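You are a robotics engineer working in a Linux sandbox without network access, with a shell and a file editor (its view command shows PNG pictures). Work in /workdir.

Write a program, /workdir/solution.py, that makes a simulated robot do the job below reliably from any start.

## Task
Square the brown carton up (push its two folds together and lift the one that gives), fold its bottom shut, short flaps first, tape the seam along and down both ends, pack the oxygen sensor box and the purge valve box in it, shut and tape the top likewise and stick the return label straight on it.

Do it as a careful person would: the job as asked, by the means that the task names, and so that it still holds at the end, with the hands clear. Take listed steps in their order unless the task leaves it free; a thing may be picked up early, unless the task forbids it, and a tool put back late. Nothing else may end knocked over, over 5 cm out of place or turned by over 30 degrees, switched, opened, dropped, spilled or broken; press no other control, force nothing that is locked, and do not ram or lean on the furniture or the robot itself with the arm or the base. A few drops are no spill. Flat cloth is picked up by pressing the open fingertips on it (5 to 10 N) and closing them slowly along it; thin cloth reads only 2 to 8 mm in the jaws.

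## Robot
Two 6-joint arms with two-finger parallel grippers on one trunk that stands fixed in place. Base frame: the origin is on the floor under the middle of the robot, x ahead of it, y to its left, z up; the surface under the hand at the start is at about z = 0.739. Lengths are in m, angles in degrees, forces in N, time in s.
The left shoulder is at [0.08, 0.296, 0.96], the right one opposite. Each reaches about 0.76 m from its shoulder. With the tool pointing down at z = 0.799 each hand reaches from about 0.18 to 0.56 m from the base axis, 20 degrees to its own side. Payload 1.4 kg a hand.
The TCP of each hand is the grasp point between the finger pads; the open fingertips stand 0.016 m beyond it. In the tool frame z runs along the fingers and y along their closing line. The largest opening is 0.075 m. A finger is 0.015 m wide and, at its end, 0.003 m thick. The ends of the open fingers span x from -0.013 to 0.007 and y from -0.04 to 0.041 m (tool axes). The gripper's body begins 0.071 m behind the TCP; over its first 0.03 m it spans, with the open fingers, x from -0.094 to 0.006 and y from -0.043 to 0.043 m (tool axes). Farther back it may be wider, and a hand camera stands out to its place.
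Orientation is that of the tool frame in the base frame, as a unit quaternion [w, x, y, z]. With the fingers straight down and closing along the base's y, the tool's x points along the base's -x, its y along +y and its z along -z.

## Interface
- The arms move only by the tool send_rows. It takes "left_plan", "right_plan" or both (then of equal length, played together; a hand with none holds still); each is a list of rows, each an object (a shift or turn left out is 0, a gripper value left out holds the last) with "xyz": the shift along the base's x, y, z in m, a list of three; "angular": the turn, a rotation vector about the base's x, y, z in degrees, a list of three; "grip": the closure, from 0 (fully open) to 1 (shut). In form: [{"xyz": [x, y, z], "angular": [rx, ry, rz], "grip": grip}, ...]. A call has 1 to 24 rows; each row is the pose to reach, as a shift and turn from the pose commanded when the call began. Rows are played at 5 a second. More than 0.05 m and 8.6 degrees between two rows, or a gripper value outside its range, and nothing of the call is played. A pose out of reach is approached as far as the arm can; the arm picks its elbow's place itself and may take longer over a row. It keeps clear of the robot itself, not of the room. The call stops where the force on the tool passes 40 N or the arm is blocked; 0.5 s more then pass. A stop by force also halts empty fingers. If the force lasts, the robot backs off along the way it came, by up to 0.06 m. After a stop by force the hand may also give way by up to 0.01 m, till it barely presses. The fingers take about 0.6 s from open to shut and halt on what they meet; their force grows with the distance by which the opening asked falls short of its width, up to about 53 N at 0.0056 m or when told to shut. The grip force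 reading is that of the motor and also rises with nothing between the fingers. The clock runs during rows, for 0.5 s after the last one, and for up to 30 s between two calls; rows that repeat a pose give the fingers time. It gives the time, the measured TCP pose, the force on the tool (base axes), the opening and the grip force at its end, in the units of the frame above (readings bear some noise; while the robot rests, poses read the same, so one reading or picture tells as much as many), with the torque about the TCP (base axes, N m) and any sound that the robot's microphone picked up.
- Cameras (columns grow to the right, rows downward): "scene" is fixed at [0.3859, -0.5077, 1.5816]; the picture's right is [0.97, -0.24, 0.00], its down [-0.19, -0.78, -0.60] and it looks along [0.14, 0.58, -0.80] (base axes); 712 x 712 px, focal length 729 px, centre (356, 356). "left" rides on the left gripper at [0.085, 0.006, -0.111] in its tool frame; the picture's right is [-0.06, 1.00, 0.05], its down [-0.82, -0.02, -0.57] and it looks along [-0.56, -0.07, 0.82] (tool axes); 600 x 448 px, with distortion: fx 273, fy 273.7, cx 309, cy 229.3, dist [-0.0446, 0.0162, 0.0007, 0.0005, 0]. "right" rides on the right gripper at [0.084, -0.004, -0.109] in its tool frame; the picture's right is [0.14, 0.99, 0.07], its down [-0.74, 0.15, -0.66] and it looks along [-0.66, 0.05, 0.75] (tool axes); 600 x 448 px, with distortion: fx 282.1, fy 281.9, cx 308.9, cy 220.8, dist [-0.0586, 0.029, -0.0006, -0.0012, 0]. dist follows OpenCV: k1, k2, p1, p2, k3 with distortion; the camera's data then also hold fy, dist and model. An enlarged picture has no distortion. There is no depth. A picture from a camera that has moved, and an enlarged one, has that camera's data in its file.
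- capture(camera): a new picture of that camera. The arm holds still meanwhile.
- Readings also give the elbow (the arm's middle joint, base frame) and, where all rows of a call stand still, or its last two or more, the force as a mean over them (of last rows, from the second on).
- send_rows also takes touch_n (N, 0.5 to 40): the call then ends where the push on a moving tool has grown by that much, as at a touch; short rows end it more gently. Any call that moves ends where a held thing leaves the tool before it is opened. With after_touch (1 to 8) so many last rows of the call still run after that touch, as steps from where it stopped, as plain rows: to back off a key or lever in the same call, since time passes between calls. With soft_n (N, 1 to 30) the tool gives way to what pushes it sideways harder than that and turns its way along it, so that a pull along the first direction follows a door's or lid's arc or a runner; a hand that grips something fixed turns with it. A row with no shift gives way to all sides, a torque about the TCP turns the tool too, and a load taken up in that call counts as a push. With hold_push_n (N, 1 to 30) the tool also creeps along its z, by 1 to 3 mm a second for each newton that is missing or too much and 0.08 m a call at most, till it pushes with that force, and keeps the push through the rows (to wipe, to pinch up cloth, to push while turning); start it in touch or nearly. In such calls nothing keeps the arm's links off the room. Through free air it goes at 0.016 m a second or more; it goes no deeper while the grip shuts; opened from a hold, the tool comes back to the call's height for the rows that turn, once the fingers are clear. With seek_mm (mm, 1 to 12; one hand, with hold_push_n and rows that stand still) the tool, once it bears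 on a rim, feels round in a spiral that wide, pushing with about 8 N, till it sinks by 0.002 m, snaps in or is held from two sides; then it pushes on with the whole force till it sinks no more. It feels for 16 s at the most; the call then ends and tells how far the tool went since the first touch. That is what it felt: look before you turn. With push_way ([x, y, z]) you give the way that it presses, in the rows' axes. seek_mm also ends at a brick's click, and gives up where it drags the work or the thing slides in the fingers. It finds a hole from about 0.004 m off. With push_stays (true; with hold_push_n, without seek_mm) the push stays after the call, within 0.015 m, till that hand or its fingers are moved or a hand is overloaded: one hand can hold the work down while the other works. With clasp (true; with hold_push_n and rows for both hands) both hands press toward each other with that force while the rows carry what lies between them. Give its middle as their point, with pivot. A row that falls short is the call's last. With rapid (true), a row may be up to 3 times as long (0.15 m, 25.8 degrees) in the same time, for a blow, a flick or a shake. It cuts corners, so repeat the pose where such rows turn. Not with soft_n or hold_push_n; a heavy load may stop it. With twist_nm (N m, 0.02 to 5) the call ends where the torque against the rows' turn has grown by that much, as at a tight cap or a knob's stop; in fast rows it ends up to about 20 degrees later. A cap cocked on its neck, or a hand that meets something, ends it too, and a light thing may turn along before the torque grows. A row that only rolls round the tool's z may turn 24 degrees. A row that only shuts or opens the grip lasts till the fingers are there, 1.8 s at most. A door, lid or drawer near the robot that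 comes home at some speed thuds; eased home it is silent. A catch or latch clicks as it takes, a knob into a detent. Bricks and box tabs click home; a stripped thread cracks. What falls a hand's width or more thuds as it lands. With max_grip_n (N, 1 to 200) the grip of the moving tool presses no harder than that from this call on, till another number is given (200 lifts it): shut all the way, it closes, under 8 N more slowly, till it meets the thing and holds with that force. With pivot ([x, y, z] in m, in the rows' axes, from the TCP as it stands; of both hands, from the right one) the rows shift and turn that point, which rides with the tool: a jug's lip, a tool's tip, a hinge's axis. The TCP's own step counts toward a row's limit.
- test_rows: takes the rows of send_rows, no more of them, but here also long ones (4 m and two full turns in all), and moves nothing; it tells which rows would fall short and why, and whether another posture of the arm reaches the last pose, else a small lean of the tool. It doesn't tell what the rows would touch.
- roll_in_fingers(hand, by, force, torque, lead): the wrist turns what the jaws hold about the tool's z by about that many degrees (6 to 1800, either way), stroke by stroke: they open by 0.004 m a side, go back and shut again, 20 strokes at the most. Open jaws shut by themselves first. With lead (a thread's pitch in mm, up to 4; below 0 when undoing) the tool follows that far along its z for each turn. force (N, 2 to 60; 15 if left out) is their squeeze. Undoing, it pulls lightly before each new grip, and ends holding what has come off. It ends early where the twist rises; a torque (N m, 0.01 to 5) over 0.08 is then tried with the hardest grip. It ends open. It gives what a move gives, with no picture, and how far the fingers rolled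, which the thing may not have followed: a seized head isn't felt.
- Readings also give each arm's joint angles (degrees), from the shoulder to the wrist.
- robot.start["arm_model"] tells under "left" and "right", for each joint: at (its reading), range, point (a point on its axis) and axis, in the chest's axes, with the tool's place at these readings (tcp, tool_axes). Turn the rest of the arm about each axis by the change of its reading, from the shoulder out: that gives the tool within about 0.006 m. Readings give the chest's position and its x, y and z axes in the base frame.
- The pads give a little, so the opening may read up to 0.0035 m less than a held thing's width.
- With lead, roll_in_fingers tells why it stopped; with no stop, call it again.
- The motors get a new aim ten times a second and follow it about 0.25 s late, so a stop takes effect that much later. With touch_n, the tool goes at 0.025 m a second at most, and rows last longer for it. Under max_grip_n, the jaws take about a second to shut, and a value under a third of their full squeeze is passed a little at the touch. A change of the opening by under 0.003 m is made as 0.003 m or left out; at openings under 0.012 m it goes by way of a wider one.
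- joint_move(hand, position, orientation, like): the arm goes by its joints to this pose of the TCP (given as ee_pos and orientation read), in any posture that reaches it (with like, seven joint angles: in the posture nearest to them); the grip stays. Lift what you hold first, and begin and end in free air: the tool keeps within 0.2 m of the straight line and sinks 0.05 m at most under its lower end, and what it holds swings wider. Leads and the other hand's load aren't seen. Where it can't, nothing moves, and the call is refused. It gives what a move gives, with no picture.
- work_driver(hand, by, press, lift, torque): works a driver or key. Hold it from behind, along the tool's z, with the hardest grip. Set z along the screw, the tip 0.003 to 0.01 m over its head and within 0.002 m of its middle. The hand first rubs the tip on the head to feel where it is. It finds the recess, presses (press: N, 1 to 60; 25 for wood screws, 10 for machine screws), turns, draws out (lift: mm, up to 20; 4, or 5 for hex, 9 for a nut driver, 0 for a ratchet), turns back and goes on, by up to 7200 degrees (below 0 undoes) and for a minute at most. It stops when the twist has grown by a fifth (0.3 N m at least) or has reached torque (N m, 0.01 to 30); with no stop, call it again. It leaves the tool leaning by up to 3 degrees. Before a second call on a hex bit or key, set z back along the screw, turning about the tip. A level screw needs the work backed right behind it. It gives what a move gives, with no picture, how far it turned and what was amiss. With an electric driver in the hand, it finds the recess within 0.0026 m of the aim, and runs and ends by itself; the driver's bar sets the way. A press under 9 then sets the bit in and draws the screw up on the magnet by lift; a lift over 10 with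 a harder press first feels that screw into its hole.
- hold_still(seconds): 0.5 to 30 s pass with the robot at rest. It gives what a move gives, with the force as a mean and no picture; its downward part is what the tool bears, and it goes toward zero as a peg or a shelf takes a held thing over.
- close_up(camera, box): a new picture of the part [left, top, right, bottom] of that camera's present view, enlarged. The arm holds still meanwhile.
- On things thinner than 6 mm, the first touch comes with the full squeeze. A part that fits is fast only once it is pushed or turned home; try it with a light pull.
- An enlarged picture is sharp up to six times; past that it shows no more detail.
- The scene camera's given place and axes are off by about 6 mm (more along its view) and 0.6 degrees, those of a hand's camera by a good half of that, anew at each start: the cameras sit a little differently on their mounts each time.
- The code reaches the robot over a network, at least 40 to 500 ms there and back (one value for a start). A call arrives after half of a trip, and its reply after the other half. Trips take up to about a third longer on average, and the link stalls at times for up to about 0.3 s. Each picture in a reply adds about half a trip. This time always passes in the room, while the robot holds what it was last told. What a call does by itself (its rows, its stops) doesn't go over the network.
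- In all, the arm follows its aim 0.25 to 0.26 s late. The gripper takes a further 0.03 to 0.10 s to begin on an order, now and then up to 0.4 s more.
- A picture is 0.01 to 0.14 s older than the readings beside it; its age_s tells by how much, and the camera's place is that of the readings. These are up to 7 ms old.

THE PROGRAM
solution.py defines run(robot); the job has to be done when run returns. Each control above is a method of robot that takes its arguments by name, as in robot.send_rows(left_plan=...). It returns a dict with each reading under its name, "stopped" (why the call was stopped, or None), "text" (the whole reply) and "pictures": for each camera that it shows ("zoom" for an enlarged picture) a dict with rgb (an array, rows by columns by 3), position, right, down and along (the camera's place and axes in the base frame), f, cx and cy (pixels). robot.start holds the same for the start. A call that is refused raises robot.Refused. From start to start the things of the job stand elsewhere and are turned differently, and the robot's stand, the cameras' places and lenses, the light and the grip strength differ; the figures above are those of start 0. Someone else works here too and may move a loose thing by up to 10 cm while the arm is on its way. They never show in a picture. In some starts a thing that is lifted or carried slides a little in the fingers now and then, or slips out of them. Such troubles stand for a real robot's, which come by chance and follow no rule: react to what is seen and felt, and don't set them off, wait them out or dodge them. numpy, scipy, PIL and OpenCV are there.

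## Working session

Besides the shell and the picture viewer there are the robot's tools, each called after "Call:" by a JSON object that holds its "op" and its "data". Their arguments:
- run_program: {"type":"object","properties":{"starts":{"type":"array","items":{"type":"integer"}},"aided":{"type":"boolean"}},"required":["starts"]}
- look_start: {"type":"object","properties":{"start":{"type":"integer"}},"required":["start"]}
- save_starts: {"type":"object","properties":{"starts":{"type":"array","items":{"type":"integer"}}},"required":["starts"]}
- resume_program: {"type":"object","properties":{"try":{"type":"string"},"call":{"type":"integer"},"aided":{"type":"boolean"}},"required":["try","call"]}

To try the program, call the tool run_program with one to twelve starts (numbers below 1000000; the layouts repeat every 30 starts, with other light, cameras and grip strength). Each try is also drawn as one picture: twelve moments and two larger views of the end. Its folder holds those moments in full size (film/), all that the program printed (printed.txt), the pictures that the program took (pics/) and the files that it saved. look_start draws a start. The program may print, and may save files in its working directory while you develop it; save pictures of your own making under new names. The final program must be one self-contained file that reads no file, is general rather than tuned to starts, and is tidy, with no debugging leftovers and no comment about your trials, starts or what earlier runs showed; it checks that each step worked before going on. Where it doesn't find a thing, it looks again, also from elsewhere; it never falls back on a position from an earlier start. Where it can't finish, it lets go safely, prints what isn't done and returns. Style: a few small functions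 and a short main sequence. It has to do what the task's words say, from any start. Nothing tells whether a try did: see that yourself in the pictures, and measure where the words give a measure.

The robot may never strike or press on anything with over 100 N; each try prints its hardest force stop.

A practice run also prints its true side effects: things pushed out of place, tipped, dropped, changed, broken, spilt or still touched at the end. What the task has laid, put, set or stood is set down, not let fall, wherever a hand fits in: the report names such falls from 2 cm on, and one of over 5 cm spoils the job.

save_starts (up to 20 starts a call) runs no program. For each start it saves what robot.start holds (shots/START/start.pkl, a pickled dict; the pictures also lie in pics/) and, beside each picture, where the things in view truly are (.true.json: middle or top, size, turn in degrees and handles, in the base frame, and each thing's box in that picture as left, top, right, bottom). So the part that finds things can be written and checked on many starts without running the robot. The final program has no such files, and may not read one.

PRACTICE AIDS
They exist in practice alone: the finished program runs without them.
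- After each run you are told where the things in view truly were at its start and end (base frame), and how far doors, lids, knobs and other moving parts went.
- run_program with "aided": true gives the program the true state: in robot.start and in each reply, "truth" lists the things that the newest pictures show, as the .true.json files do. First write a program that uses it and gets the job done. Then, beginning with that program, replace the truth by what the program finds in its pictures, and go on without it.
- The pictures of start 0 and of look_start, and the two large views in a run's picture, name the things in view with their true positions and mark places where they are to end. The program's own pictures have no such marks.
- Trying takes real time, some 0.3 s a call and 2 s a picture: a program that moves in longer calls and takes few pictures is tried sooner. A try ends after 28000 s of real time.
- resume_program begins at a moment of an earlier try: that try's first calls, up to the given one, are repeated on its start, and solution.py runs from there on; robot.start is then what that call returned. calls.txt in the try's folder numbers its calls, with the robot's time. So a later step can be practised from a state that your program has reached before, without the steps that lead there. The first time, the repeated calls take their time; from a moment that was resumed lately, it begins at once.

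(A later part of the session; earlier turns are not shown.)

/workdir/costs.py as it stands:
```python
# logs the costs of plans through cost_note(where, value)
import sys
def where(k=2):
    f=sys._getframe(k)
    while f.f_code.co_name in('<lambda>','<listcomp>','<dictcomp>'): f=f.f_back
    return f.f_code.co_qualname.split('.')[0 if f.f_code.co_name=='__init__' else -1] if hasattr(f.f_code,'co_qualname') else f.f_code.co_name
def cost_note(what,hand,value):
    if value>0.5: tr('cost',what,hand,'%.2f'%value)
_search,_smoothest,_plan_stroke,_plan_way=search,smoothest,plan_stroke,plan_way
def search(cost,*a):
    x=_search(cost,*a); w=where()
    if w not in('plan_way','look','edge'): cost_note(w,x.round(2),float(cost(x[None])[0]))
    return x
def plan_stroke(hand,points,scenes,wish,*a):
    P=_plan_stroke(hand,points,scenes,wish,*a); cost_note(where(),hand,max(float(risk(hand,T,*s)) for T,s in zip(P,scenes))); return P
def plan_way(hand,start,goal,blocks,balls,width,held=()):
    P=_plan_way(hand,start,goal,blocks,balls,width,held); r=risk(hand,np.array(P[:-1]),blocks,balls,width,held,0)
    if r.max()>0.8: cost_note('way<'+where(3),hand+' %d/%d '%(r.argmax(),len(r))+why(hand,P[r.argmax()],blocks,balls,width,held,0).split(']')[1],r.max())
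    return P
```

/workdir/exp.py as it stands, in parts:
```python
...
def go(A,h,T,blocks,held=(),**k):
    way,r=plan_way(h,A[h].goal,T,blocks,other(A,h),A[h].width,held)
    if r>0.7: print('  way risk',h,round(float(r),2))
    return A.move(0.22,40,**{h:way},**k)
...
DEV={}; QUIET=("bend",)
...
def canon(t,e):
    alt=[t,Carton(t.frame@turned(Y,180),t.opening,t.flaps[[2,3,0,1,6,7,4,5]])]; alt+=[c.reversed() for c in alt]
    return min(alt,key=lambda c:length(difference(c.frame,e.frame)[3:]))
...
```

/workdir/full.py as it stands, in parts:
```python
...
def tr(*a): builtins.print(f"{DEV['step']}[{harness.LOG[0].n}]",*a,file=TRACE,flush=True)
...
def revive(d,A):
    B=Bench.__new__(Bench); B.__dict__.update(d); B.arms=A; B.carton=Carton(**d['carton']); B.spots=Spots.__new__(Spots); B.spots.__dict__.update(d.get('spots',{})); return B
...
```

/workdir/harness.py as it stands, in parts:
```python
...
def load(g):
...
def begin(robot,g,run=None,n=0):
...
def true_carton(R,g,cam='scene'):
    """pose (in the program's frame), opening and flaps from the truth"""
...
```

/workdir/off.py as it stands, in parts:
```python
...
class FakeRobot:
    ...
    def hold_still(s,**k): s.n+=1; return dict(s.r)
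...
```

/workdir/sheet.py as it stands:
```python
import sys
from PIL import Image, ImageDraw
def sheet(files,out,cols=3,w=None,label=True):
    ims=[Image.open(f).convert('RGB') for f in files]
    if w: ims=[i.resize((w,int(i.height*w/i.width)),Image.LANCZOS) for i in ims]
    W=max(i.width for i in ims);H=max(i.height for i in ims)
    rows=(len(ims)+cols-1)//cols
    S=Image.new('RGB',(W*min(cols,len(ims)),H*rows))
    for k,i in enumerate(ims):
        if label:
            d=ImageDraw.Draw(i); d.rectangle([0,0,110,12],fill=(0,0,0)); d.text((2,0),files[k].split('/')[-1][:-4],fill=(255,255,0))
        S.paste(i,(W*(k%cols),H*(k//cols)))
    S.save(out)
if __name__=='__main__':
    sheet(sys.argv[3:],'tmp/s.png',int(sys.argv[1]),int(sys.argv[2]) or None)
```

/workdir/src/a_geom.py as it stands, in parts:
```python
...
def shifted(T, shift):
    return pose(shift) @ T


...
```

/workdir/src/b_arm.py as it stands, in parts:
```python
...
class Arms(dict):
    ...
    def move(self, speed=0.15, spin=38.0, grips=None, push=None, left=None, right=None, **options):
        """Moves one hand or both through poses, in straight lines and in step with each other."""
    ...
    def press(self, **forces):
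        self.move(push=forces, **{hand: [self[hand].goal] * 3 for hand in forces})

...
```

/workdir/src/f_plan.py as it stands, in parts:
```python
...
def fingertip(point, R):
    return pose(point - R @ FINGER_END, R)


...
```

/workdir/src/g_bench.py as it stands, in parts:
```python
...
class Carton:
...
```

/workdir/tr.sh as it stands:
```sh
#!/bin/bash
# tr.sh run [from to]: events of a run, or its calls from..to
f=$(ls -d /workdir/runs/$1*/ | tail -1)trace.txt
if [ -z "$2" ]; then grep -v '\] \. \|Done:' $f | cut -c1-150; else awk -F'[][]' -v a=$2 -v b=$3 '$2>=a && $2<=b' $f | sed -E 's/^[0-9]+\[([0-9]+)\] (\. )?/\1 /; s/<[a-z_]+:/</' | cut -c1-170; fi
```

```bash
cd /workdir && ./tr.sh 089_start0 | head -30; ./tr.sh 089_start0 58 76
```

```text
0[24] calibrated [-4.  9. -4.] [0.  0.  1.1]
0[24] found green 0.95 green off 0 -1 0, 0 tilt 0
0[24] found blue 0.94 blue off 1 -1 -4, -0 tilt 0
0[24] found label 0.93 label off 1 0 -3, 0 tilt 0
0[24] found gun 0.79 gun off 1 0 2, 1 tilt 0
0[24] STEP setting the boxes aside
0[26] found green 0.81 green off 0 -2 -1, 0 tilt 0
1[35] STEP laying the tape gun ready
1[37] found gun 0.72 gun off 7 0 -1, -0 tilt 0
2[45] STEP squaring the carton up
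2[50] seen 0.97 off 0 0 1, 0 0 0 op 2 fl 0 0 0 0 / 2 fl 0 0 0 0
2[64] seen 0.95 off -1 -1 1, 0 0 0 op 2 fl 0 0 0 0 / 2 fl 0 0 0 0
2[83] seen 0.98 off -1 1 1, 0 0 0 op 2 fl 0 0 0 0 / 2 fl 0 0 0 0
2[83] ! Trouble: the carton did not stay open
2[96] seen 0.98 off -1 0 1, 0 0 0 op 2 fl 0 0 0 0 / 2 fl 0 0 0 0
2[100] seen 0.98 off -1 0 1, 0 0 0 op 2 fl 0 0 0 0 / 2 fl 0 0 0 0
2[114] seen 0.97 off -1 -1 0, 0 0 0 op 2 fl 0 0 0 0 / 2 fl 0 0 0 0
2[132] seen 0.98 off 0 1 0, 0 0 0 op 2 fl 0 0 0 0 / 2 fl 0 0 0 0
2[132] ! Trouble: the carton did not stay open
2[146] seen 0.98 off -1 0 0, 0 0 0 op 2 fl 0 0 0 0 / 2 fl 0 0 0 0
2[150] seen 0.98 off -1 1 0, 0 0 0 op 2 fl 0 0 0 0 / 2 fl 0 0 0 0
2[165] seen 0.96 off 0 -1 0, 0 0 0 op 2 fl 0 0 0 0 / 2 fl 0 0 0 0
2[184] seen 0.99 off 0 1 0, 0 0 0 op 2 fl 0 0 0 0 / 2 fl 0 0 0 0
2[184] ! Trouble: the carton did not stay open
2[197] seen 0.98 off -1 0 1, 0 0 0 op 2 fl 0 0 0 0 / 1 fl 0 0 0 0
2[201] seen 0.97 off -1 0 1, 0 0 0 op 2 fl 0 0 0 0 / 1 fl 0 0 0 0
2[216] seen 0.96 off 0 -1 0, 0 0 0 op 2 fl 0 0 0 0 / 2 fl 0 0 0 0
2[234] seen 0.98 off -1 0 0, 0 0 0 op 2 fl 0 0 0 0 / 2 fl 0 0 0 0
2[234] ! Trouble: the carton did not stay open
2[242] ! Stopped: the carton did not stay open. Not done: squaring the carton up, standing it on its end, folding the bottom's short flaps, shutting a
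58 slide_carton:25<78 off 11 -69 1, 0 0 -7 op 2 fl 0 0 0 0 | 0 2 0 F 6 -6 -1 ; 3 2 2 F 0 0 0 
59 slide_carton:26<78 off 11 -69 1, 0 0 -7 op 2 fl 0 0 0 0 | 1 1 -1 F -3 1 0 ; 1 2 1 F -1 1 -2 
60 go:120<142 off 2 5 1, 0 0 0 op 2 fl 0 0 0 0 | 10 -1 -65 F 4 -2 0 ; 1 2 0 F -1 -1 -2 
61 go:120<142 off 2 5 1, 0 0 0 op 2 fl 0 0 0 0 | 0 1 -2 F 4 -1 0 ; 1 2 0 F -1 1 -1 
63 go:120<142 off 2 5 1, 0 0 0 op 2 fl 0 0 0 0 | -1 1 -1 F 4 -2 0 ; 0 0 -1 F 3 -3 -1 
64 seen 0.95 off -1 -1 1, 0 0 0 op 2 fl 0 0 0 0 / 2 fl 0 0 0 0
65 go:120<54 off -1 -1 1, 0 0 0 op 2 fl 0 0 0 0 | 12 20 19 F -4 5 1 ; 0 0 -1 F 1 -1 -1 
66 go:120<54 off -1 -1 1, 0 0 0 op 2 fl 0 0 0 0 | 0 -1 1 F 0 0 0 ; 0 0 -1 F 1 -2 -2 
67 raise_walls:55<79 off -1 -1 1, 0 0 0 op 2 fl 0 0 0 0 | -1 0 0 F 1 0 1 ; 0 0 -1 F 2 -1 0 
68 raise_walls:56<79 off 2 -2 1, 0 0 -1 op 2 fl 0 0 0 0 | -2 -1 -1 F -2 2 1 ; 0 0 -1 F 2 -1 0 
69 raise_walls:57<79 off 2 -2 1, 0 0 -1 op 2 fl 0 0 0 0 | -7 -1 -6 F 0 -1 13 ; 0 0 -1 F 2 -1 0 
70 go:120<58 off 2 -2 1, 0 0 -1 op 2 fl 0 0 0 0 | -6 0 -6 F 0 -2 12 ; 1 0 1 F -3 1 1 
71 raise_walls:60<79 off 2 -2 1, 0 0 -1 op 2 fl 0 0 0 0 | -6 0 -6 F 0 -1 13 ; -1 -1 -3 F -1 0 1 
72 raise_walls:61<79 off 4 10 1, 0 0 -1 op 2 fl 0 0 0 0 | -6 0 -6 F 0 -2 12 ; -4 11 -2 F 3 -2 -2 
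73 raise_walls:63<79 off 4 12 6, -2 0 -1 op 2 fl 0 0 0 0 | -6 0 -6 F 0 -1 12 ; -6 13 0 F 0 0 -3 
74 raise_walls:63<79 off 16 50 59, -17 3 -1 op 2 fl 0 0 0 0 | -6 0 -6 F -2 -2 12 ; -1 9 2 F 1 0 -3 
75 raise_walls:65<79 off 48 164 76, -22 4 -3 op 2 fl 0 0 0 0 | -6 0 -6 F -1 -3 11 ; 4 -39 4 F -6 -20 9 
76 raise_walls:66<79 off 48 185 75, -21 4 -3 op 2 fl 0 0 0 0 | -6 0 -6 F 1 -1 13 ; 5 -21 3 F -2 -8 5 
```

```bash
cd /workdir && ./tr.sh 089_start2 | head -24; ./tr.sh 089_start2 108 131
```

```text
0[24] calibrated [ 7.  3. -4.] [0.  0.  0.2]
0[24] found green 0.93 green off 0 1 -1, 0 tilt 0
0[24] found blue 0.91 blue off 0 1 -2, 0 tilt 0
0[24] found label 0.95 label off -2 1 -2, 1 tilt 0
0[24] found gun 0.77 gun off 1 3 4, -0 tilt 0
0[24] cost choose_spot [ 1.29 -1.09 -0.96] 3.92
0[24] STEP setting the boxes aside
0[26] found green 0.76 green off 1 4 -5, -0 tilt 0
1[36] STEP laying the tape gun ready
1[36] cost way<reach_for right 18/19  spare 1  1.42
1[39] found gun 0.87 gun off 4 2 3, 0 tilt 0
2[47] STEP squaring the carton up
2[52] seen 0.98 off 0 1 1, 0 0 0 op 2 fl 0 0 0 0 / 2 fl 0 0 0 0
2[67] seen 0.97 off -1 0 1, 0 0 0 op 2 fl 0 0 0 0 / 1 fl 0 0 0 0
2[80] seen 0.96 off -1 2 1, 0 0 0 op 2 fl 0 0 0 0 / 2 fl 0 0 0 0
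2[100] seen 0.86 off -2 3 0, 0 0 0 op 92 fl 0 0 0 0 / 92 fl 0 0 0 0
3[100] STEP standing it on its end
3[112] seen 0.73 off -2 3 0, 0 0 0 op 86 fl 1 0 0 0 / 86 fl 0 0 0 0
4[112] STEP folding the bottom's short flaps
4[112] cost Brace [ 0.48 -0.9 ] 1.95
4[113] cost Fold right 1.53
4[130] ! Trouble: a flap did not fold
4[143] seen 0.68 off -2 1 0, 0 0 0 op 82 fl 1 31 -2 1 / 82 fl 0 30 0 0
4[143] cost Brace [ 0.48 -0.77] 2.05
108 stand_on_end:84 off -40 120 48, -15 91 39 op 86 fl 1 0 0 0 | -1 -1 0 F 6 -3 3 ; 0 -1 -1 F 2 -2 0 
109 go:120<142 off -8 9 0, 0 0 0 op 86 fl 1 0 0 0 | -1 0 -1 F 2 -5 4 ; 0 -1 -1 F 1 -1 0 
111 go:120<142 off -8 9 0, 0 0 0 op 86 fl 1 0 0 0 | 0 0 -1 F 1 -2 0 ; 0 0 -1 F 1 -1 0 
112 seen 0.73 off -2 3 0, 0 0 0 op 86 fl 1 0 0 0 / 86 fl 0 0 0 0
112 ! Done: standing it on its end
112 STEP folding the bottom's short flaps
112 cost Brace [ 0.48 -0.9 ] 1.95
113 fold_short_flaps:110 off -2 3 0, 0 0 0 op 86 fl 1 0 0 0 | 0 0 -1 F 1 -2 1 ; 0 0 -1 F 1 -2 0 
113 cost Fold right 1.53
114 go:120<129 off -2 3 0, 0 0 0 op 86 fl 1 0 0 0 | 26 -31 7 F 2 0 1 ; 0 0 -1 F 1 0 2 
115 go:120<129 off -2 3 0, 0 0 0 op 86 fl 1 0 0 0 | -1 -1 0 F 2 0 2 ; 0 0 -1 F 1 -2 0 
116 go:120<86 off -2 3 0, 0 0 0 op 86 fl 1 0 0 0 | -1 -1 0 F 2 0 1 ; -11 -23 -5 F -6 -1 -4 
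117 go:120<86 off -2 3 0, 0 0 0 op 86 fl 1 0 0 0 | -1 -1 0 F 2 0 1 ; 0 0 0 F -8 -2 -4 
118 take:87<115 off -2 3 0, 0 0 0 op 86 fl 1 0 0 0 | -1 -1 0 F 2 1 1 ; 0 1 2 F 4 0 2 
119 take:88<115 off -2 3 0, 0 0 0 op 86 fl 1 1 0 0 | -1 -1 0 F 1 1 1 ; 0 0 2 F 3 1 1 
120 take:90<115 off -10 1 0, 0 0 3 op 86 fl 1 0 0 0 | -1 -1 0 F 2 0 2 ; -2 2 2 F -1 0 0 
121 crease:96<116 off -7 3 0, 0 0 3 op 88 fl 1 59 0 0 | -1 -1 0 F 2 0 1 ; -1 6 2 F -2 -1 8 
122 crease:97<116 off -7 3 0, 0 0 3 op 87 fl 1 59 0 0 | -1 -1 0 F 1 0 1 ; -1 5 2 F -2 0 8 
123 crease:98<116 off -6 0 2, 1 0 3 op 87 fl 1 32 0 0 | -1 -1 0 F 2 0 1 ; 1 3 2 F -2 0 0 
124 go:120<33 off -6 0 2, 1 0 3 op 87 fl 1 32 0 0 | 0 0 0 F 2 0 1 ; 1 3 2 F -2 -1 2 
125 approach:34<117 off -6 0 2, 1 0 3 op 87 fl 1 32 0 0 | 0 1 1 F 1 0 2 ; 1 3 2 F -3 0 2 
126 bend:59<118 off -6 0 2, 1 1 3 op 87 fl 1 32 0 2 | 0 0 -2 F -2 4 -3 ; 0 3 2 F 2 1 4 
127 bend:59<118 off -11 -4 2, 1 0 6 op 84 fl 1 32 -1 8 | -4 2 -13 F -3 4 -1 ; 0 4 2 F -2 -2 2 
128 bend:59<118 off -16 -10 3, 1 1 9 op 81 fl 1 32 -4 8 | -9 8 -20 F -2 4 0 ; 0 3 2 F 0 -3 3 
129 bend:59<118 off -21 -17 3, 1 1 13 op 77 fl 1 32 -6 5 | -14 15 -31 F -2 4 0 ; 0 2 2 F 1 -2 2 
130 bend:59<118 off -22 -19 3, 1 1 14 op 76 fl 1 32 -7 3 | -19 21 -38 F -2 4 0 ; 1 2 2 F 0 -2 3 
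130 ! Trouble: a flap did not fold
131 let_go:25 off -23 -19 3, 1 1 14 op 76 fl 1 32 -7 3 | -1 1 -1 F 1 1 2 ; 1 2 2 F 0 -1 4 
```

```bash
cd /workdir && ls runs | head -30 | tr '\n' ' '; for r in 003 004 005 006 007; do echo "== $r"; head -c 900 runs/${r}_*/printed.txt; done
```

```text
002_start7 003_start18 004_start18 005_start0 006_start0 007_start0 008_start12 009_start12 010_start16 011_start16 012_start16 013_start16 014_start16 015_start0 015_start16 016_start0 016_start16 016_start7 017_start0 018_start0 019_start0 020_start0 021_start0 022_start0 023_start0 024_start0 025_start0 026_start0 027_start0 028_start0 == 003
left [-20.9  20.1  86.2  73.2  -0.4 -20.7] (array([-20.863,  20.137,  86.177,  73.232,  -0.417, -20.632]), np.float64(14.768189414627813))
right [16.7 14.5 94.1 72.5 -0.3 16.6] (array([16.697, 14.469, 94.148, 72.481, -0.329, 16.694]), np.float64(15.51947388057927))
<class 'list'>
t: 2.0
left_ee_pos: [0.3575, 0.1716, 0.9559]
left_orientation: [0.005, 0.002, 1.0, 0.002]
left_wrist_force: [-0.5, 0.4, -0.4]
left_wrist_torque: [0.01, 0.03, 0.0]
left_grip_width: 0.075
left_grasp_force: 0.1
left_joint angles: [20.9, 20.1, 0.0, 86.2, 73.2, 90.5, 20.7]
left_elbow: [0.1631, 0.2612, 1.208]
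right_ee_pos: [0.4419, -0.3422, 0.9794]
right_orientation: [0.001, 0.101, 0.995, 0.0]
right_wrist_force: [-4.9, 1.1, -2.6]
right_wrist_torque: [-0.03, 0.0, -0.02]
right_grip_width: 0.075
right_grasp_force: 0.0
right_joint angles: [-6.8, 37.4, 0.0, 54.9, 87.6, 90.0, 4.7]
right_elbow: [0.239, -0.321, 1.1699]
right == 004
[-25.762  68.788  13.761  87.871 -13.742 -54.605] -5.681738494154098
  clamp right 0mm 3deg [-26.  69.  14.  88. -14. -55.]
  clamp right 0mm 3deg [-26.  69.  14.  88. -14. -55.]
[-0.002  0.001  0.004] [-1.872 -3.217 -0.626] [  0.062  -8.488  15.139 -10.571   0.542   0.605] [-3.8  1.3  0.1]
[ -17.391   65.751   37.349   77.576  -15.779 -111.591] 5.446262043534267
[-0.001 -0.003  0.005] [-0.369  0.065 -0.595] [-0.209 -0.251 -0.849  0.924  0.279  0.391] [-7.2  2.1  0.2]
[-24.831  78.903  13.761  57.157   2.117  38.416] -6.429477111315696
  clamp right 0mm 5deg [-25.  75.  14.  61.   2.  38.]
Traceback (most recent call last):
  File "solution.py", line 9, in run
    A.swing(ri== 005
[ 0.004  0.001  0.007  0.286 -1.137 -0.212] [0.3 0.4 2.3]
[3] STOPPED stopped in row 8 (left hand): the force on the tool changed by as much as was asked; the commanded pose now lies on the row's line, as far along as th
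[-0.141  0.006  0.007] [-0.2 -0.3  2. ]
[ 0.002 -0.003  0.006 -0.755 -0.326 -0.003] [-0.8  0.1 -0.5]
[4] STOPPED stopped in row 10 (right hand): the force on the tool changed by as much as was asked; the commanded pose now lies on the row's line, as far along as 
[0.313 0.006 0.002] [-0.5 -0.6  1.6]
 16.9, 66.9, 15.1]
left_elbow: [0.263, 0.262, 1.1469]
right_ee_pos: [0.4552, -0.323, 0.7544]
right_orientation: [0.099, 0.035, 0.97, 0.22]
right_wrist_force: [-0.5, -0.6, 1.6]
right_wrist_torque: [-0.02, 0.04, 0.03]
right_grip_width: 0.0
right_grasp_force: 38.6
right_joint angles: [-13.6, 46.4, 0.0, 96.5, 30.4, 62.8, -7.9]
right_elbow: [0.265, -0.35, 1.142]
right joints allow== 006
[3] pushed: c [0.465, 0.001, 0.741] yaw -92.0 tilt 0 wall [2.0] bot L0 R-0 F0 B0 top L0 R-0 f? B0
    l [-0.136  0.004  0.006] [-2.2  7.9  7.9] [ 2.5 -1.5 -0.1  2.7 -2.2  1.5]
    r [0.283 0.004 0.001] [ 1.7 -0.8 -0.3] [-0.4 -0.  -1.3  1.1  1.6 -1. ]
[4] 10: c [0.465, 0.006, 0.741] yaw -93.0 tilt 0 wall [2.0] bot L0 R-0 F-0 B0 top L0 R-0 f? B0
[6] 20: c [0.465, 0.006, 0.741] yaw -93.0 tilt 0 wall [2.0] bot L0 r? F-0 B0 top L0 R-0 F0 B0
    l [-0.136  0.004  0.006] [-2.1  8.9  8.9] [ 2.5 -1.5 -0.1  2.7 -2.2  1.5]
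    r [ 0.27  -0.003  0.042] [-1.7  1.  -1. ] [-0.2  1.2 -0.   0.   1.  -0.7]
[7] 30: c [0.465, 0.006, 0.741] yaw -93.0 tilt 0 wall [2.0] bot L0 r? F-0 B0 top L0 R-0 F0 B0
[8] 45: c [0.465, 0.006, 0.741] yaw -93.0 tilt 0 wall [2.0] bot L0 r? F-0 B0 top L0 R-0 F0 B0
[10] 60: c [0.465, 0.006, 0.741] yaw -93.0 tilt 0 wall [2.0] bot L0 R-0 F-0 B0 top L0 R-0 F0 B0
    l [-0.136  0.004== 007
[3] pushed: c [0.465, 0.015, 0.741] yaw -92.0 tilt 0 wall [2.0] bot L0 R-0 F0 B0 top L0 R-0 F0 B0
    l [-0.137  0.005  0.006] [-1.2  0.9  3.6] [ 0.1 -1.4 -0.6  1.4 -0.5  0.4]
    r [0.269 0.008 0.001] [ 0.2 -6.9  3.2] [-2.1 -0.4 -1.   0.8  2.7 -1.4]
[4] 10: c [0.465, 0.015, 0.744] yaw -92.0 tilt 2 wall [2.0] bot L0 R-0 F0 B0 top L0 R-0 F0 B0
[6] 20: c [0.464, 0.016, 0.751] yaw -93.0 tilt 5 wall [2.0] bot L0 r? F0 B0 top L0 R-0 F0 B0
    l [-0.137  0.005  0.006] [-2.1  3.5  6.1] [ 0.1 -1.4 -0.6  1.4 -0.5  0.4]
    r [0.266 0.004 0.038] [-0.9 -6.3 -2.1] [-2.   0.9  0.2 -1.4  4.3 -2.1]
[7] 30: c [0.464, 0.017, 0.759] yaw -93.0 tilt 9 wall [2.0] bot L0 r? F0 B0 top L0 R-0 F0 B0
[8] 45: c [0.466, 0.019, 0.768] yaw -92.0 tilt 13 wall [2.0] bot L0 r? F0 B0 top L0 R-0 F0 B0
[10] 60: c [0.469, 0.021, 0.777] yaw -90.0 tilt 17 wall [2.0] bot L0 R-0 F0 B0 top L0 r? F0 B0
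    l [-0.139  0.005  0.006
```

```bash
cd /workdir && for r in 008 009 010 011 012 013 014; do echo "== $r"; grep -v "^left_\|^right_\|^t:" runs/${r}_*/printed.txt | sed 's/ bot L.*//' | cut -c1-110 | head -22; done | head -120
```

```text
== 008
  clamp left 0mm 3deg [-28.  77.  14.  87.   8. -15.]
  clamp left 0mm 6deg [-29.  80.  14.  84.   8. -15.]
  clamp left 0mm 4deg [-29.  85.  14.  78.   8. -16.]
  clamp left 0mm 5deg [-29.  87.  14.  77.   8. -16.]
  clamp left 0mm 3deg [-30.  87.  14.  75.  10. -17.]
  clamp left 0mm 4deg [-30.  87.  14.  75.  10. -17.]
  clamp left 0mm 4deg [-30.  87.  14.  76.  11. -17.]
  clamp left 0mm 5deg [-30.  87.  14.  76.  11. -17.]
  clamp left 0mm 3deg [-31.  87.  14.  74.  12. -17.]
  clamp left 0mm 5deg [-31.  87.  14.  76.  12. -17.]
  clamp left 0mm 3deg [-31.  87.  14.  73.  15. -18.]
  clamp left 0mm 5deg [-32.  87.  14.  74.  17. -18.]
  clamp left 0mm 3deg [-32.  88.  14.  70.  19. -20.]
  clamp left 0mm 5deg [-32.  88.  14.  71.  21. -20.]
  clamp left 0mm 3deg [-33.  88.  14.  68.  23. -21.]
  clamp left 0mm 5deg [-33.  88.  14.  68.  25. -21.]
  clamp left 0mm 3deg [-34.  89.  14.  65.  27. -23.]
  clamp left 0mm 5deg [-34.  89.  14.  65.  29. -23.]
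0.15 0.15 0.02 [(-3, 2.0, 0), (-7, 2.0, 1), (-11, 2.0, 1), (-15, 2.0, 1), (-19, 2.0, 1)]
  clamp left 0mm 3deg [-31.  87.  14.  74.  15. -18.]
  clamp left 0mm 4deg [-30.  86.  14.  75.  13. -17.]
  clamp left 0mm 4deg [-30.  86.  14.  77.  10. -16.]
== 009
[0.306 0.    0.013] 0.005838600451467233
[0.305 0.001 0.013] 0.005838600451467233
[ 0.303 -0.001  0.012] 0.005838600451467233
[ 0.301 -0.002  0.011] 0.005838600451467233
[ 0.266 -0.002  0.01 ]
[-1.8  1.3 -2.6] 2.0 0 [ 0.265 -0.006  0.037]
[-0.6 -0.8 -0.1] 2.0 0 [ 0.248 -0.001  0.042]
[-0.5 -0.7  0.9] 2.0 0 [ 0.229 -0.     0.045]
[-0.5  0.2  1.1] 2.0 0 [0.212 0.003 0.048]
[ 0.  -0.8  1.5] 2.0 0 [0.195 0.003 0.048]
[-1.6 -0.3  1.8] 2.0 0 [0.176 0.003 0.049]
[20] gave: c [0.455, -0.135, 0.745] yaw -106.0 tilt 0 wall [2.0]
== 010
[0.269 0.002 0.001]
[ 0.4 -4.6 -1.6] 2.0 3 [0.266 0.    0.021]
[ 2.6 -5.2 -0.9] 2.0 3 [0.265 0.001 0.024]
[ 4.3 -9.6 -0.6] 2.0 3 [0.264 0.003 0.025]
[  3.1 -12.   -0.3] 2.0 3 [0.263 0.004 0.026]
[  3.3 -12.5   0.7] 2.0 3 [0.262 0.008 0.025]
[  4.9 -16.8   1.2] 2.1 3 [0.261 0.012 0.023]
[  5.9 -20.1  -0.5] 2.1 3 [0.261 0.017 0.02 ]
[18] gave: c [0.409, -0.096, 0.751] yaw -76.0 tilt 3 wall [2.1]
== 011
(array([  48.887,   72.289,  181.273, -117.005,   28.149,  -63.52 ]), np.float64(-29.00459479771112))
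[8] right hand out of reach, approached as far as the arm can row 24 (row 24: the arm would meet the robot's b
[14] -0.125: c [0.419, -0.122, 0.745] yaw -79.0 tilt 0 wall [2.0]
[ 0.095 -0.137  0.004] [-1.4  0.1  3.1]
[15] -0.11: c [0.428, -0.119, 0.745] yaw -79.0 tilt 0 wall [2.0]
[ 0.096 -0.126  0.004] [-2.8 -0.4 -2. ]
[16] -0.09: c [0.446, -0.113, 0.745] yaw -78.0 tilt 0 wall [2.0]
[ 0.095 -0.106  0.007] [-2.8 -1.  -0.8]
[17] in: c [0.446, -0.113, 0.745] yaw -78.0 tilt 0 wall [2.0]
== 012
[-2.8 -4.4 13.6]
[-0.001 -0.137  0.006] [-3.5  3.8  0. ]
[4] 15: c [0.416, -0.113, 0.745] yaw -80.0 tilt 0 wall [2.0]
[-0.003 -0.132  0.015] [-2.1  0.9 -1.5]
[5] 30: c [0.416, -0.113, 0.745] yaw -80.0 tilt 0 wall [2.0]
[-0.004 -0.119  0.034] [-1.   2.2 -1.8]
[6] 45: c [0.416, -0.113, 0.745] yaw -80.0 tilt 0 wall [2.0]
[-0.003 -0.107  0.051] [ 0.   1.5 -1.2]
[7] 60: c [0.416, -0.113, 0.745] yaw -80.0 tilt 0 wall [2.0]
[-0.001 -0.089  0.072] [-3.5  4.6 -1.1]
[10] down: c None yaw None tilt None wall [2.0]
[ 0.003 -0.112  0.013] [-4.1  5.1  9.6]
[14] 10: c None yaw None tilt None wall [2.0]
[ 3.2 -3.9  1.2]
[15] 20: c None yaw None tilt None wall [2.0]
[ 3.  -2.3 -1.4]
[17] 40: c None yaw None tilt None wall [2.0]
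[ 1.7 -0.3 -0.9]
[18] 60: c None yaw None tilt None wall [2.0]
[ 3.1 -1.2 -1.5]
[19] 75: c None yaw None tilt None wall [2.0]
[ 1.5 -0.1  0.4]
== 013
[-0.001 -0.131  0.006] [-4.6  0.7  0.3]
[5] 8: c [0.423, -0.11, 0.745] yaw -81.0 tilt 0 wall [2.0]
[-0.004 -0.128  0.009] [-3.2  1.4 -2.6]
[6] 15: c [0.424, -0.109, 0.745] yaw -81.0 tilt 0 wall [2.0]
[-0.006 -0.124  0.015] [-2.8 -0.5 -1.7]
[8] 30: c None yaw None tilt None wall [2.0]
[-0.009 -0.108  0.032] [-0.6  0.2 -2.2]
[9] 45: c None yaw None tilt None wall [2.0]
[-0.003 -0.093  0.053] [-1.4  1.1 -1.4]
[10] 60: c None yaw None tilt None wall [2.0]
[-0.002 -0.08   0.069] [-1.4  2.  -1.6]
== 014
[3] left hand out of reach, approached as far as the arm can row 5 (row 5: the arm would meet the other arm; s
[ 0.017 -0.158  0.027] [-1.1  6.7  0.4]
[4] left hand out of reach, approached as far as the arm can row 1 (row 1: the arm would meet the other arm; s
[ 0.017 -0.158  0.027]
[5] left hand out of reach, approached as far as the arm can row 1 (row 1: the arm would meet the other arm; s
[ 0.017 -0.158  0.027]
[6] left hand out of reach, approached as far as the arm can row 1 (row 1: the arm would meet the other arm; s
[ 0.017 -0.158  0.027]
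[7] left hand out of reach, approached as far as the arm can row 1 (row 1: the arm would meet the other arm; s
[ 0.017 -0.158  0.026] [-1.3  7.9  0.9]
[ 0.02  -0.138  0.003] [-7.6  3.7  8. ]
[ 0.276 -0.042  0.004]
[13] 10: c None yaw None tilt None wall [2.0]
[ 2.6 -2.1 -1.6]
[15] 20: c [0.417, -0.098, 0.745] yaw -81.0 tilt 0 wall [2.0]
[ 1.7 -1.6 -1.3]
[17] 40: c [0.417, -0.098, 0.745] yaw -81.0 tilt 0 wall [2.0]
[ 3.1 -1.6 -0.7]
[18] 60: c [0.417, -0.098, 0.745] yaw -81.0 tilt 0 wall [2.0]
[ 2.5 -1.   0.1]
[19] 75: c [0.417, -0.098, 0.745] yaw -81.0 tilt 0 wall [2.0]
[ 4.9 -1.6  1.3]
```

```bash
cd /workdir; for r in 089_start0 089_start2 089_start4 089_start5; do echo $r; grep -h "raise_walls:5[67]" runs/$r/trace.txt | sed -E 's/op 2 fl 0 0 0 0//; s/ ; .*//'; done; cat v.sh; cat exp.py | head -40
```

```text
089_start0
2[68] . raise_walls:56<square_up:79 off 2 -2 1, 0 0 -1  | -2 -1 -1 F -2 2 1
2[69] . raise_walls:57<square_up:79 off 2 -2 1, 0 0 -1  | -7 -1 -6 F 0 -1 13
2[117] . raise_walls:56<square_up:79 off 2 -2 0, 0 0 -1  | -2 0 0 F -2 4 1
2[118] . raise_walls:57<square_up:79 off 2 -2 0, 0 0 -1  | -6 0 -6 F 0 -1 12
2[169] . raise_walls:56<square_up:79 off 2 -2 0, 0 0 -1  | -1 1 -1 F -2 3 1
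2[170] . raise_walls:57<square_up:79 off 2 -2 0, 0 0 -1  | -3 0 -5 F 0 -2 13
2[219] . raise_walls:56<square_up:79 off 2 -1 0, 0 0 -1  | -2 1 0 F -2 3 2
2[220] . raise_walls:57<square_up:79 off 2 -1 0, 0 0 -1  | -6 1 -7 F 0 -3 13
089_start2
2[84] . raise_walls:56<square_up:79 off 1 1 1, 0 0 -1  | -2 0 1 F -3 6 1
2[85] . raise_walls:57<square_up:79 off 1 1 1, 0 0 -1  | -2 1 -1 F 0 -4 15
089_start4
2[68] . raise_walls:56<square_up:79 off 1 -2 1, 0 0 0  | -2 0 0 F -3 4 1
2[69] . raise_walls:57<square_up:79 off 1 -2 1, 0 0 0  | -5 0 -2 F 0 -3 14
2[121] . raise_walls:56<square_up:79 off 1 -1 0, 0 0 0 op 2 fl 0 0 0 -1 | -3 0 0 F -2 3 0
2[122] . raise_walls:57<square_up:79 off 1 -1 0, 0 0 0 op 2 fl 0 0 0 -1 | -3 1 -3 F 0 -3 12
089_start5
2[68] . raise_walls:56<square_up:79 off 1 -2 1, 0 0 -1  | -2 0 -1 F -3 5 2
2[69] . raise_walls:57<square_up:79 off 1 -2 1, 0 0 -1  | -2 0 -1 F 0 -2 16
#!/bin/bash
# v.sh cols width [pattern]: contact sheet of the newest run's pictures
d=$(ls -d runs/*/ | tail -1)
python3 sheet.py $1 $2 $(ls $d/pics/*.png | grep -v /000_ | grep -E "${3:-.}")
# helpers for experiments; exec'd into solution globals
import time,pickle
from harness import state,mark
def tip(p,R): return pose(vec(*p)-R@FINGER_END,R)
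def other(A,h): o=A[OTHER[h]]; return arm_balls(o.hand,solve_joints(o.hand,o.goal)[0],o.width)
def fat(blocks,d=0.008): return [(T,h+d) for T,h in blocks]
def go(A,h,T,blocks,held=(),**k):
    way,r=plan_way(h,A[h].goal,T,blocks,other(A,h),A[h].width,held)
    if r>0.7: print('  way risk',h,round(float(r),2))
    return A.move(0.22,40,**{h:way},**k)
ROLLER=vec(0.1425,-0.051,0)
def gun_at(p,forward,raise_):
    f=unit(forward); Rg=np.column_stack([f,Z,np.cross(f,Z)])@rot(Z,-raise_)
    return pose(p,Rg)@pose(-ROLLER)
def look_from(A,h,cam,P,env,M):
    def T(x): return pose(cam,leaning(*x.T))@pose(-M[:3,3])
    x,c=search(lambda x:risk(h,T(x),env,other(A,h),touching=0)+8*(1-((T(x)@M)[:,:3,:3]@unit([0,-0.42,1]))@unit(P-cam)),(-60,-120,-170),(120,120,170))
    if c>0.5: print('  look cost',c)
    go(A,h,T(x),env)
def zoom(R,A,h,P,half=70):
    v=View(A,h); p=np.clip(v.pixels(P),half,(600-half,448-half)); return R.close_up(camera=h,box=[int(a) for a in (p[0]-half,p[1]-half*.75,p[0]+half,p[1]+half*.75)])
DEV={}; QUIET=("bend",)
def note(what,hand,value,least=0.0):
    if value>=least and not what.startswith(QUIET): print(f'  {what} {hand} {value:.2f}')
def cdiff(a,b):
    d=difference(a.frame,b.frame); return f"d {(d[:3]*1000).round()} {d[3:].round(1)} open {a.opening-b.opening:.1f} flaps {(a.flaps-b.flaps).round()}"
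def canon(t,e):
    alt=[t,Carton(t.frame@turned(Y,180),t.opening,t.flaps[[2,3,0,1,6,7,4,5]])]; alt+=[c.reversed() for c in alt]
    return min(alt,key=lambda c:length(difference(c.frame,e.frame)[3:]))
def probe(tag,expect=None):
    R=DEV.get('R')
    if R is None or not R.truth: return
    e=expect or DEV['B'].carton; t=canon(Carton(*harness.true_carton(R,globals())),e); d=difference(t.frame,e.frame)
    print(f"[{R.n}] {tag}: off {(d[:3]*1000).round().astype(int)} {d[3:].round(1)} open {t.opening:.0f} flaps {t.flaps.round().astype(int)}",'F',*[R.A[h].force.round().astype(int) for h in HANDS]); return t
def resume(robot,run,n):
    R,A=harness.begin(robot,globals(),run,n); W=R.mem['W']; DEV['R']=R
    for h in HANDS:
        if np.allclose(getattr(A[h],'mount',np.eye(4)),np.eye(4)): View(A,h)
    things={k:(W@pose(t['centre'],rot(Z,t['yaw'])),np.array(t['size'])/2) for k,n in dict(blue='oxygen sensor box',green='purge valve box',feeder='label feeder',label='return label',gun='red tape gun').items() for t in [R.truth.get(n)] if t}
    B=DEV['B']=Bench(A,R.mem['C'][2,3],Carton(*harness.true_carton(R,globals())),things)
```

```bash
cd /workdir && ./tr.sh 089_start5 69 80; ./tr.sh 089_start5 102 112; ./tr.sh 087_start5 | head -20 | grep STEP; sed -n 1,75p runs/087_start5/src/i_flaps.py | grep -v '^$' | sed -n 18,62p
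```

```text
69 raise_walls:57<79 off 1 -2 1, 0 0 -1 op 2 fl 0 0 0 0 | -2 0 -1 F 0 -2 16 ; 0 -1 0 F 0 -1 -1 
70 go:120<58 off 1 -2 1, 0 0 -1 op 2 fl 0 0 0 0 | -1 0 -1 F -1 -1 15 ; 2 -2 0 F -3 2 1 
71 raise_walls:60<79 off 1 -2 1, 0 0 -1 op 2 fl 0 0 0 0 | -1 0 -1 F 0 -1 14 ; 0 -2 -2 F 0 -1 4 
72 raise_walls:61<79 off 1 -2 2, 0 0 -1 op 3 fl 0 0 0 0 | -1 0 -1 F 0 -2 15 ; -1 0 -1 F 2 -6 0 
73 raise_walls:63<79 off 1 -1 5, 0 0 -1 op 5 fl 0 0 0 0 | -1 0 -1 F 0 -2 13 ; -1 3 -5 F 2 -4 -3 
74 raise_walls:63<79 off 5 24 59, 0 0 -1 op 46 fl 0 0 0 0 | -1 0 -1 F -1 -2 14 ; -1 4 -3 F 1 -3 -2 
75 raise_walls:65<79 off 20 144 58, 0 0 0 op 135 fl 0 0 0 0 | -1 1 -1 F 1 -1 13 ; -1 -8 11 F -2 -7 6 
76 raise_walls:66<79 off 20 144 58, 0 0 0 op 135 fl 0 0 0 0 | -1 1 -1 F 1 -1 13 ; -1 -8 11 F -2 -5 6 
77 raise_walls:67<79 off 13 88 83, 0 0 0 op 92 fl 0 0 0 0 | -1 1 -1 F -1 0 14 ; 1 0 1 F -2 1 0 
78 raise_walls:70<79 off 3 3 1, 0 0 0 op 92 fl 0 0 0 0 | 0 1 -3 F 0 0 -1 ; 1 0 1 F -1 1 0 
79 raise_walls:71<79 off 3 3 1, 0 0 0 op 92 fl 0 0 0 0 | -1 1 -2 F 2 -4 -2 ; 2 -2 0 F 0 0 0 
80 go:120<142 off 3 3 1, 0 0 0 op 92 fl 0 0 0 0 | 2 -2 2 F 4 -3 2 ; 2 -2 0 F 0 1 0 
102 take:90<115 off -11 -3 0, 0 0 6 op 84 fl 0 3 0 0 | 0 0 0 F 2 0 0 ; -3 3 -1 F 3 1 2 
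103 crease:96<116 off -8 -1 0, 0 0 5 op 86 fl 0 58 -2 0 | 0 0 0 F 2 0 2 ; -2 3 0 F -2 -1 7 
104 crease:97<116 off -8 -1 0, 0 0 5 op 86 fl 0 58 -2 0 | 0 0 0 F 2 1 2 ; -2 3 0 F -2 -1 5 
105 crease:98<116 off -7 -3 0, 0 0 4 op 86 fl 0 30 -2 0 | 0 0 0 F 2 0 1 ; -2 3 -1 F -3 -1 0 
106 go:120<33 off -7 -4 0, 0 0 4 op 86 fl 0 30 -2 0 | -1 0 1 F 2 0 2 ; -2 2 -1 F -2 -1 1 
107 approach:34<117 off -7 -4 0, 0 0 4 op 86 fl 0 30 -2 0 | 0 0 1 F 0 0 2 ; -2 2 -1 F -3 -1 -1 
108 bend:59<118 off -9 -4 0, 0 0 5 op 85 fl 0 29 -2 5 | -1 1 -4 F -3 4 -2 ; -2 4 -1 F -1 -1 2 
109 bend:59<118 off -18 -14 0, 0 0 12 op 79 fl 0 30 -4 10 | -4 2 -12 F -2 5 1 ; -3 5 -1 F 0 -3 1 
110 bend:59<118 off -25 -22 0, 0 0 16 op 74 fl 0 30 -7 8 | -8 7 -21 F -4 4 0 ; -3 5 -1 F 0 -2 2 
111 bend:59<118 off -28 -27 1, 0 0 19 op 71 fl 0 30 -9 6 | -13 12 -30 F -4 6 -1 ; -2 3 -1 F 0 -3 1 
112 bend:59<118 off -29 -30 1, 1 0 20 op 70 fl 0 30 -10 4 | -17 19 -36 F -5 6 -2 ; -1 2 -1 F 3 -2 2 
112 ! Trouble: a flap did not fold
0[24] STEP setting the boxes aside
1[36] STEP laying the tape gun ready
2[46] STEP squaring the carton up
3[81] STEP standing it on its end
4[93] STEP folding the bottom's short flaps
        lean = blend(self.path[int(step)], self.path[int(step) + 1], step % 1)[:3, :3]
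        return fingertip(self.carton.on_flap(self.side, angle, radius, off), lean)
    def approach(self, bench):
        bench.go(self.hand, self.place(0, FLAP + 0.02, 0.035), 1)
        bench.arms.move(0.1, **{self.hand: self.place(0, off=0.03)})
    def push(self, angle, radius=PUSH_RADIUS):
        return min(1, angle / 14) * self.torque / radius * self.carton.hinge(self.side, angle - 4)[:3, 2]
def bend(arms, folds, first, last, radius=PUSH_RADIUS, down=0.0, against=0.0):
    """Leads fingertips round their creases, making up for what the arms give; the other hand may bear against the push."""
    angles = np.r_[first + 4, np.linspace(first + 8, last, int((last - first) / 9))]
    hands = HANDS if against else [fold.hand for fold in folds]
    lead = {hand: apply(arms[hand].goal, FINGER_END) - arms[hand].tip() for hand in hands}
    places = {hand: shifted(arms[hand].goal, -lead[hand]) for hand in hands}
    for angle, now in zip(angles, np.interp(angles, (last - 40, last), (PUSH_RADIUS, radius))):
        places.update({fold.hand: fold.place(angle, now) for fold in folds})
        pushes = {fold.hand: fold.push(angle, now) for fold in folds}
        bearing = {hand: -against * pushes[OTHER[hand]] * (1, 1, 0) - down * Z for hand in hands if hand not in pushes}
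        for _ in range(5):
            arms.move(0.06, push=pushes | bearing, **{hand: shifted(T, lead[hand]) for hand, T in places.items()})
            misses = {hand: (apply(T, FINGER_END) - arms[hand].tip()) * (1, 1, hand in pushes) for hand, T in places.items()}
            for hand, miss in misses.items():
                lead[hand] += 0.6 * miss
            if max(length(miss) for miss in misses.values()) < 0.008:
                break
        if max(length(shift) for shift in lead.values()) > 0.045:
            raise Failed("a flap did not fold")
def plan_brace(bench, hand, side, tilt):
    """Poses that pinch a flap from above, square the carton by it and tilt it in, which keeps the carton square."""
    square = Carton(bench.carton.frame, 90, bench.carton.flaps).folded([side], tilt)
    def poses(x):
        grasp = fingertip(-0.06 * Y, aim(x[..., :1] * X + Y, np.sign(x[..., 1:]) * X))
        return [carton.hinge(side, angle) @ shifted(grasp, -off * Y)
                for carton, angle, off in ((bench.carton, 0, 0.05), (bench.carton, 0, 0), (square, tilt, 0), (square, tilt / 2, 0.05))]
    def cost(x):
        return x[:, 0] ** 2 + sum(risk(hand, T, blocks, None, 0.03, (), 12) for T, blocks in zip(poses(x), scenes))
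    scenes = [bench.blocks()] * 2 + [bench.blocks(square), []]
    return poses(search(cost, (-1.2, -1), (1.2, 1), 40, 3))
def fold_braced(bench, first, second, brace, target, radius, down, tilt, against):
```

```bash
cd /workdir && cat > xp.py <<'E'
# experiments from any call: exec after RUN, CALL, STEP are set; define act(B,A,R)
import sys; sys.path.insert(0,'/workdir')
FROM=None; UNTIL=0
exec(open('/workdir/full.py').read())
def run(robot):
    n,d,arms=pickle.load(open(f'/workdir/runs/{RUN}/step_{STEP}.pkl','rb')); R,A=harness.begin(robot,globals(),RUN,CALL)
    B=DEV['B']=revive(d,A); DEV['R']=R; DEV['step']=STEP; shutil.copytree('/workdir/src','src',dirs_exist_ok=True)
    B.carton=canon(Carton(*harness.true_carton(R,globals(),None)),B.carton); R.hook=each_call
    try: act(B,A,R)
    except Exception: tr('!',traceback.format_exc()[-400:])
E
cat > solution.py <<'E'
RUN,CALL,STEP='089_start0',64,2
exec(open('/workdir/xp.py').read())
def act(B,A,R):
    f=B.carton.frame
    r=f@fingertip(vec(0.13,0,0.003),aim(-Z,-Y)); B.go('right',shifted(r,0.03*Z),1); A.move(0.05,right=r); A.press(right=-22*Z)
    for y in (-0.11,-0.02):
        l=f@fingertip(vec(-0.13,y,0.003),aim(-Z,-Y)); B.go('left',shifted(l,0.03*Z),1); A.move(0.05,left=l); A.press(left=-6*Z)
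        for k in (1,2,3,4):
            A.move(0.05,push=dict(left=-6*Z),left=shifted(l,0.008*k*f[:3,0]))
            if k%2==0: R.hold_still(seconds=4)
        A.move(left=shifted(A['left'].goal,0.03*Z))
E
```

```text
(no output)
```

Call:
{"op": "resume_program", "data": {"try": "089_start0", "call": 64, "aided": true}}

```text
start 0: the simulator could not run this start; take another
```

```bash
cd /workdir && ./tr.sh 090 65 100 | sed -E 's/op 2 fl [-0-9 ]+//'
```

```text
ls: cannot access '/workdir/runs/090*/': No such file or directory
awk: fatal: cannot open file `trace.txt' for reading: No such file or directory
```

```bash
cd /workdir; ls -d runs/* | tail -6; sed -n 60,68p runs/089_start0/calls.txt | cut -c1-150; df -h /workdir | tail -1; du -sh runs
```

```text
runs/087_start5
runs/088_start0
runs/089_start0
runs/089_start2
runs/089_start4
runs/089_start5
60 112.5 s send_rows
61 115.3 s send_rows
62 115.5 s capture
63 120.3 s send_rows
64 120.4 s capture
65 127.1 s send_rows
66 129.6 s send_rows
67 130.6 s send_rows
68 132.1 s send_rows
/dev/vda        252G  3.6G   78G   5% /
1.8G	runs
```

```bash
cd /workdir && sed -i "s/089_start0/089_start5/" solution.py && ./tr.sh 089_start5 63 66
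```

```text
63 go:120<142 off 12 -4 1, 0 0 2 op 2 fl 0 0 0 0 | 0 0 -3 F 2 -1 0 ; 0 -1 0 F 1 -1 -1 
64 seen 0.91 off -1 -1 1, 0 0 0 op 2 fl 0 0 0 0 / 2 fl 0 0 0 0
65 go:120<54 off -1 -1 1, 0 0 0 op 2 fl 0 0 0 0 | 10 6 10 F 0 -3 0 ; 0 -1 0 F 0 0 -1 
66 go:120<54 off -1 -1 1, 0 0 0 op 2 fl 0 0 0 0 | -1 1 -1 F 1 4 1 ; 0 -1 0 F 0 1 -2 
```

Call:
{"op": "resume_program", "data": {"try": "089_start5", "call": 64, "aided": true}}

```text
start 5: the program ran to its end; ended at 143 s after 13 calls; force stops 0; side effects: ship carton back is still touched; picture: runs/091_start5/film.png
truly, at the start (base frame, m): brown carton middle [0.525, -0.103, 0.734], turned -85.0 degrees; oxygen sensor box middle [0.386, 0.105, 0.75], turned 95.0 degrees; brown carton inside top [0.481, -0.106, 0.821], turned -85.0 degrees; purge valve box middle [0.492, 0.252, 0.753], turned 134.0 degrees; return label middle [0.642, 0.203, 0.807], turned -101.0 degrees; brown carton left bottom flap middle [0.433, -0.075, 0.741], turned to 0.0 degrees (shut 90.0, open 0.0); brown carton front bottom flap middle [0.432, -0.111, 0.734], turned to 0.0 degrees (shut 90.0, open 0.0); brown carton back bottom flap middle [0.447, -0.28, 0.744], turned to 0.0 degrees (shut 90.0, open 0.0); brown carton left wall middle [0.522, -0.068, 0.741], turned to 2.0 degrees (shut 90.0, open 0.0); brown carton right bottom flap middle [0.454, -0.315, 0.737], turned to -0.0 degrees (shut 90.0, open 0.0); brown carton back wall middle [0.54, -0.272, 0.744], turned to 178.0 degrees (shut 90.0, open 0.0); brown carton right wall middle [0.543, -0.307, 0.737], turned to 2.0 degrees (shut 90.0, open 0.0); brown carton left top flap middle [0.612, -0.06, 0.741], turned to 0.0 degrees (shut 90.0, open 0.0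); brown carton front top flap middle [0.619, -0.094, 0.734], turned to 0.0 degrees (shut 90.0, open 0.0); label feeder middle [0.668, 0.198, 0.77], turned -101.0 degrees; brown carton back top flap middle [0.634, -0.263, 0.744], turned to 0.0 degrees (shut 90.0, open 0.0)
truly, at the end (base frame, m): brown carton middle [0.488, -0.089, 0.738], turned -96.0 degrees; oxygen sensor box middle [0.408, 0.348, 0.75], turned -136.0 degrees; brown carton inside top [0.443, -0.087, 0.825], turned -96.0 degrees; purge valve box middle [0.492, 0.252, 0.753], turned 134.0 degrees; return label middle [0.642, 0.203, 0.807], turned -101.0 degrees; brown carton right wall middle [0.466, -0.293, 0.734], turned to 2.0 degrees (shut 90.0, open 0.0); brown carton back wall middle [0.469, -0.258, 0.742], turned to 178.0 degrees (shut 90.0, open 0.0); brown carton left bottom flap middle [0.403, -0.045, 0.746], turned to 0.4 degrees (shut 90.0, open 0.0); brown carton front bottom flap middle [0.395, -0.079, 0.738], turned to -0.1 degrees (shut 90.0, open 0.0); brown carton right bottom flap middle [0.376, -0.283, 0.734], turned to 0.0 degrees (shut 90.0, open 0.0); brown carton right top flap middle [0.555, -0.303, 0.734], turned to 0.0 degrees (shut 90.0, open 0.0); brown carton back bottom flap middle [0.376, -0.248, 0.742], turned to 0.0 degrees (shut 90.0, open 0.0); brown carton back top flap middle [0.563, -0.268, 0.742], turned to 0.0 degrees (shut 90.0, open 0.0); brown carton left wall middle [0.492, -0.054, 0.746], turned to 2.0 degrees (shut 90.0, open 0.0); brown carton left top flap middle [0.581, -0.064, 0.746], turned to 0.0 degrees (shut 90.0, open 0.0); brown carton front top flap middle [0.581, -0.099, 0.738], turned to 0.0 degrees (shut 90.0, open 0.0)
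truly, parts that move: brown carton left bottom flap turns from 90 (shut) to 0 (open) degrees: 0 at the start, 0 to 0.5 on the way, 0.4 at the end; brown carton front bottom flap turns from 90 (shut) to 0 (open) degrees: 0 at the start, -0.1 to 0 on the way, -0.1 at the end; brown carton back bottom flap turns from 90 (shut) to 0 (open) degrees: 0 at the start, 0 to 0 on the way, 0 at the end; brown carton left wall turns from 90 (shut) to 0 (open) degrees: 2 at the start, 2 to 2 on the way, 2 at the end; brown carton right bottom flap turns from 90 (shut) to 0 (open) degrees: -0 at the start, -0 to -0 on the way, 0 at the end; brown carton back wall turns from 90 (shut) to 0 (open) degrees: 178 at the start, 178 to 178 on the way, 178 at the end; brown carton right wall turns from 90 (shut) to 0 (open) degrees: 2 at the start, 2 to 2 on the way, 2 at the end; brown carton left top flap turns from 90 (shut) to 0 (open) degrees: 0 at the start, 0 to 0 on the way, 0 at the end
```

```bash
cd /workdir && ./tr.sh 091 65 100 | sed -E 's/op 2 fl [-0-9 ]+//'; tail -4 runs/091*/trace.txt | cut -c1-200
```

```text
65 go:120 off 0 0 0, 0 0 0 | 0 0 -3 F 2 -1 0 ; 1 0 2 F -3 0 2 
66  off 0 0 0, 0 0 0 | 0 0 -3 F 2 0 1 ; -1 0 1 F -1 0 1 
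67  off 0 0 1, 2 0 0 | 0 0 -3 F 3 -1 0 ; -1 -2 -3 F -3 2 22 
68 go:120 off 0 0 1, 2 0 0 | 1 1 1 F -5 5 0 ; -1 -1 -3 F -1 0 22 
69  off 0 0 1, 2 0 0 | 0 1 4 F -2 1 4 ; -1 -1 -3 F -1 -1 22 
70  off 0 0 1, 2 0 0 | 0 1 4 F 1 0 10 ; -1 -1 -3 F -1 1 21 
71  off 0 0 1, 2 0 0 | 1 8 4 F -4 6 8 ; -1 -1 -3 F 0 1 22 
72  off 0 0 1, 2 0 0 | 1 15 4 F -4 7 7 ; -1 -1 -3 F -1 0 21 
73  off 0 0 1, 2 0 0 | 1 16 4 F -2 6 8 ; -1 -1 -3 F 0 0 21 
74  off 0 0 1, 2 0 0 | 2 23 4 F -1 7 9 ; -1 -1 -3 F -1 0 21 
75  off 0 0 1, 2 0 0 | 3 30 4 F -2 8 9 ; -1 -1 -3 F 0 1 21 
76  off 0 0 1, 2 0 0 | 3 30 4 F -2 7 9 ; -1 -1 -3 F 0 0 22 
77  off 0 0 1, 2 0 0 | 1 3 0 F 2 -2 -2 ; -1 -1 -3 F -1 -1 21 
77 ! tion.py", line 7, in act
  File "/workdir/src/g_bench.py", line 118, in go
    raise Failed(f"the {hand} hand does not reach that far")
<run_path>.Failed: the left hand does not reach that far
```

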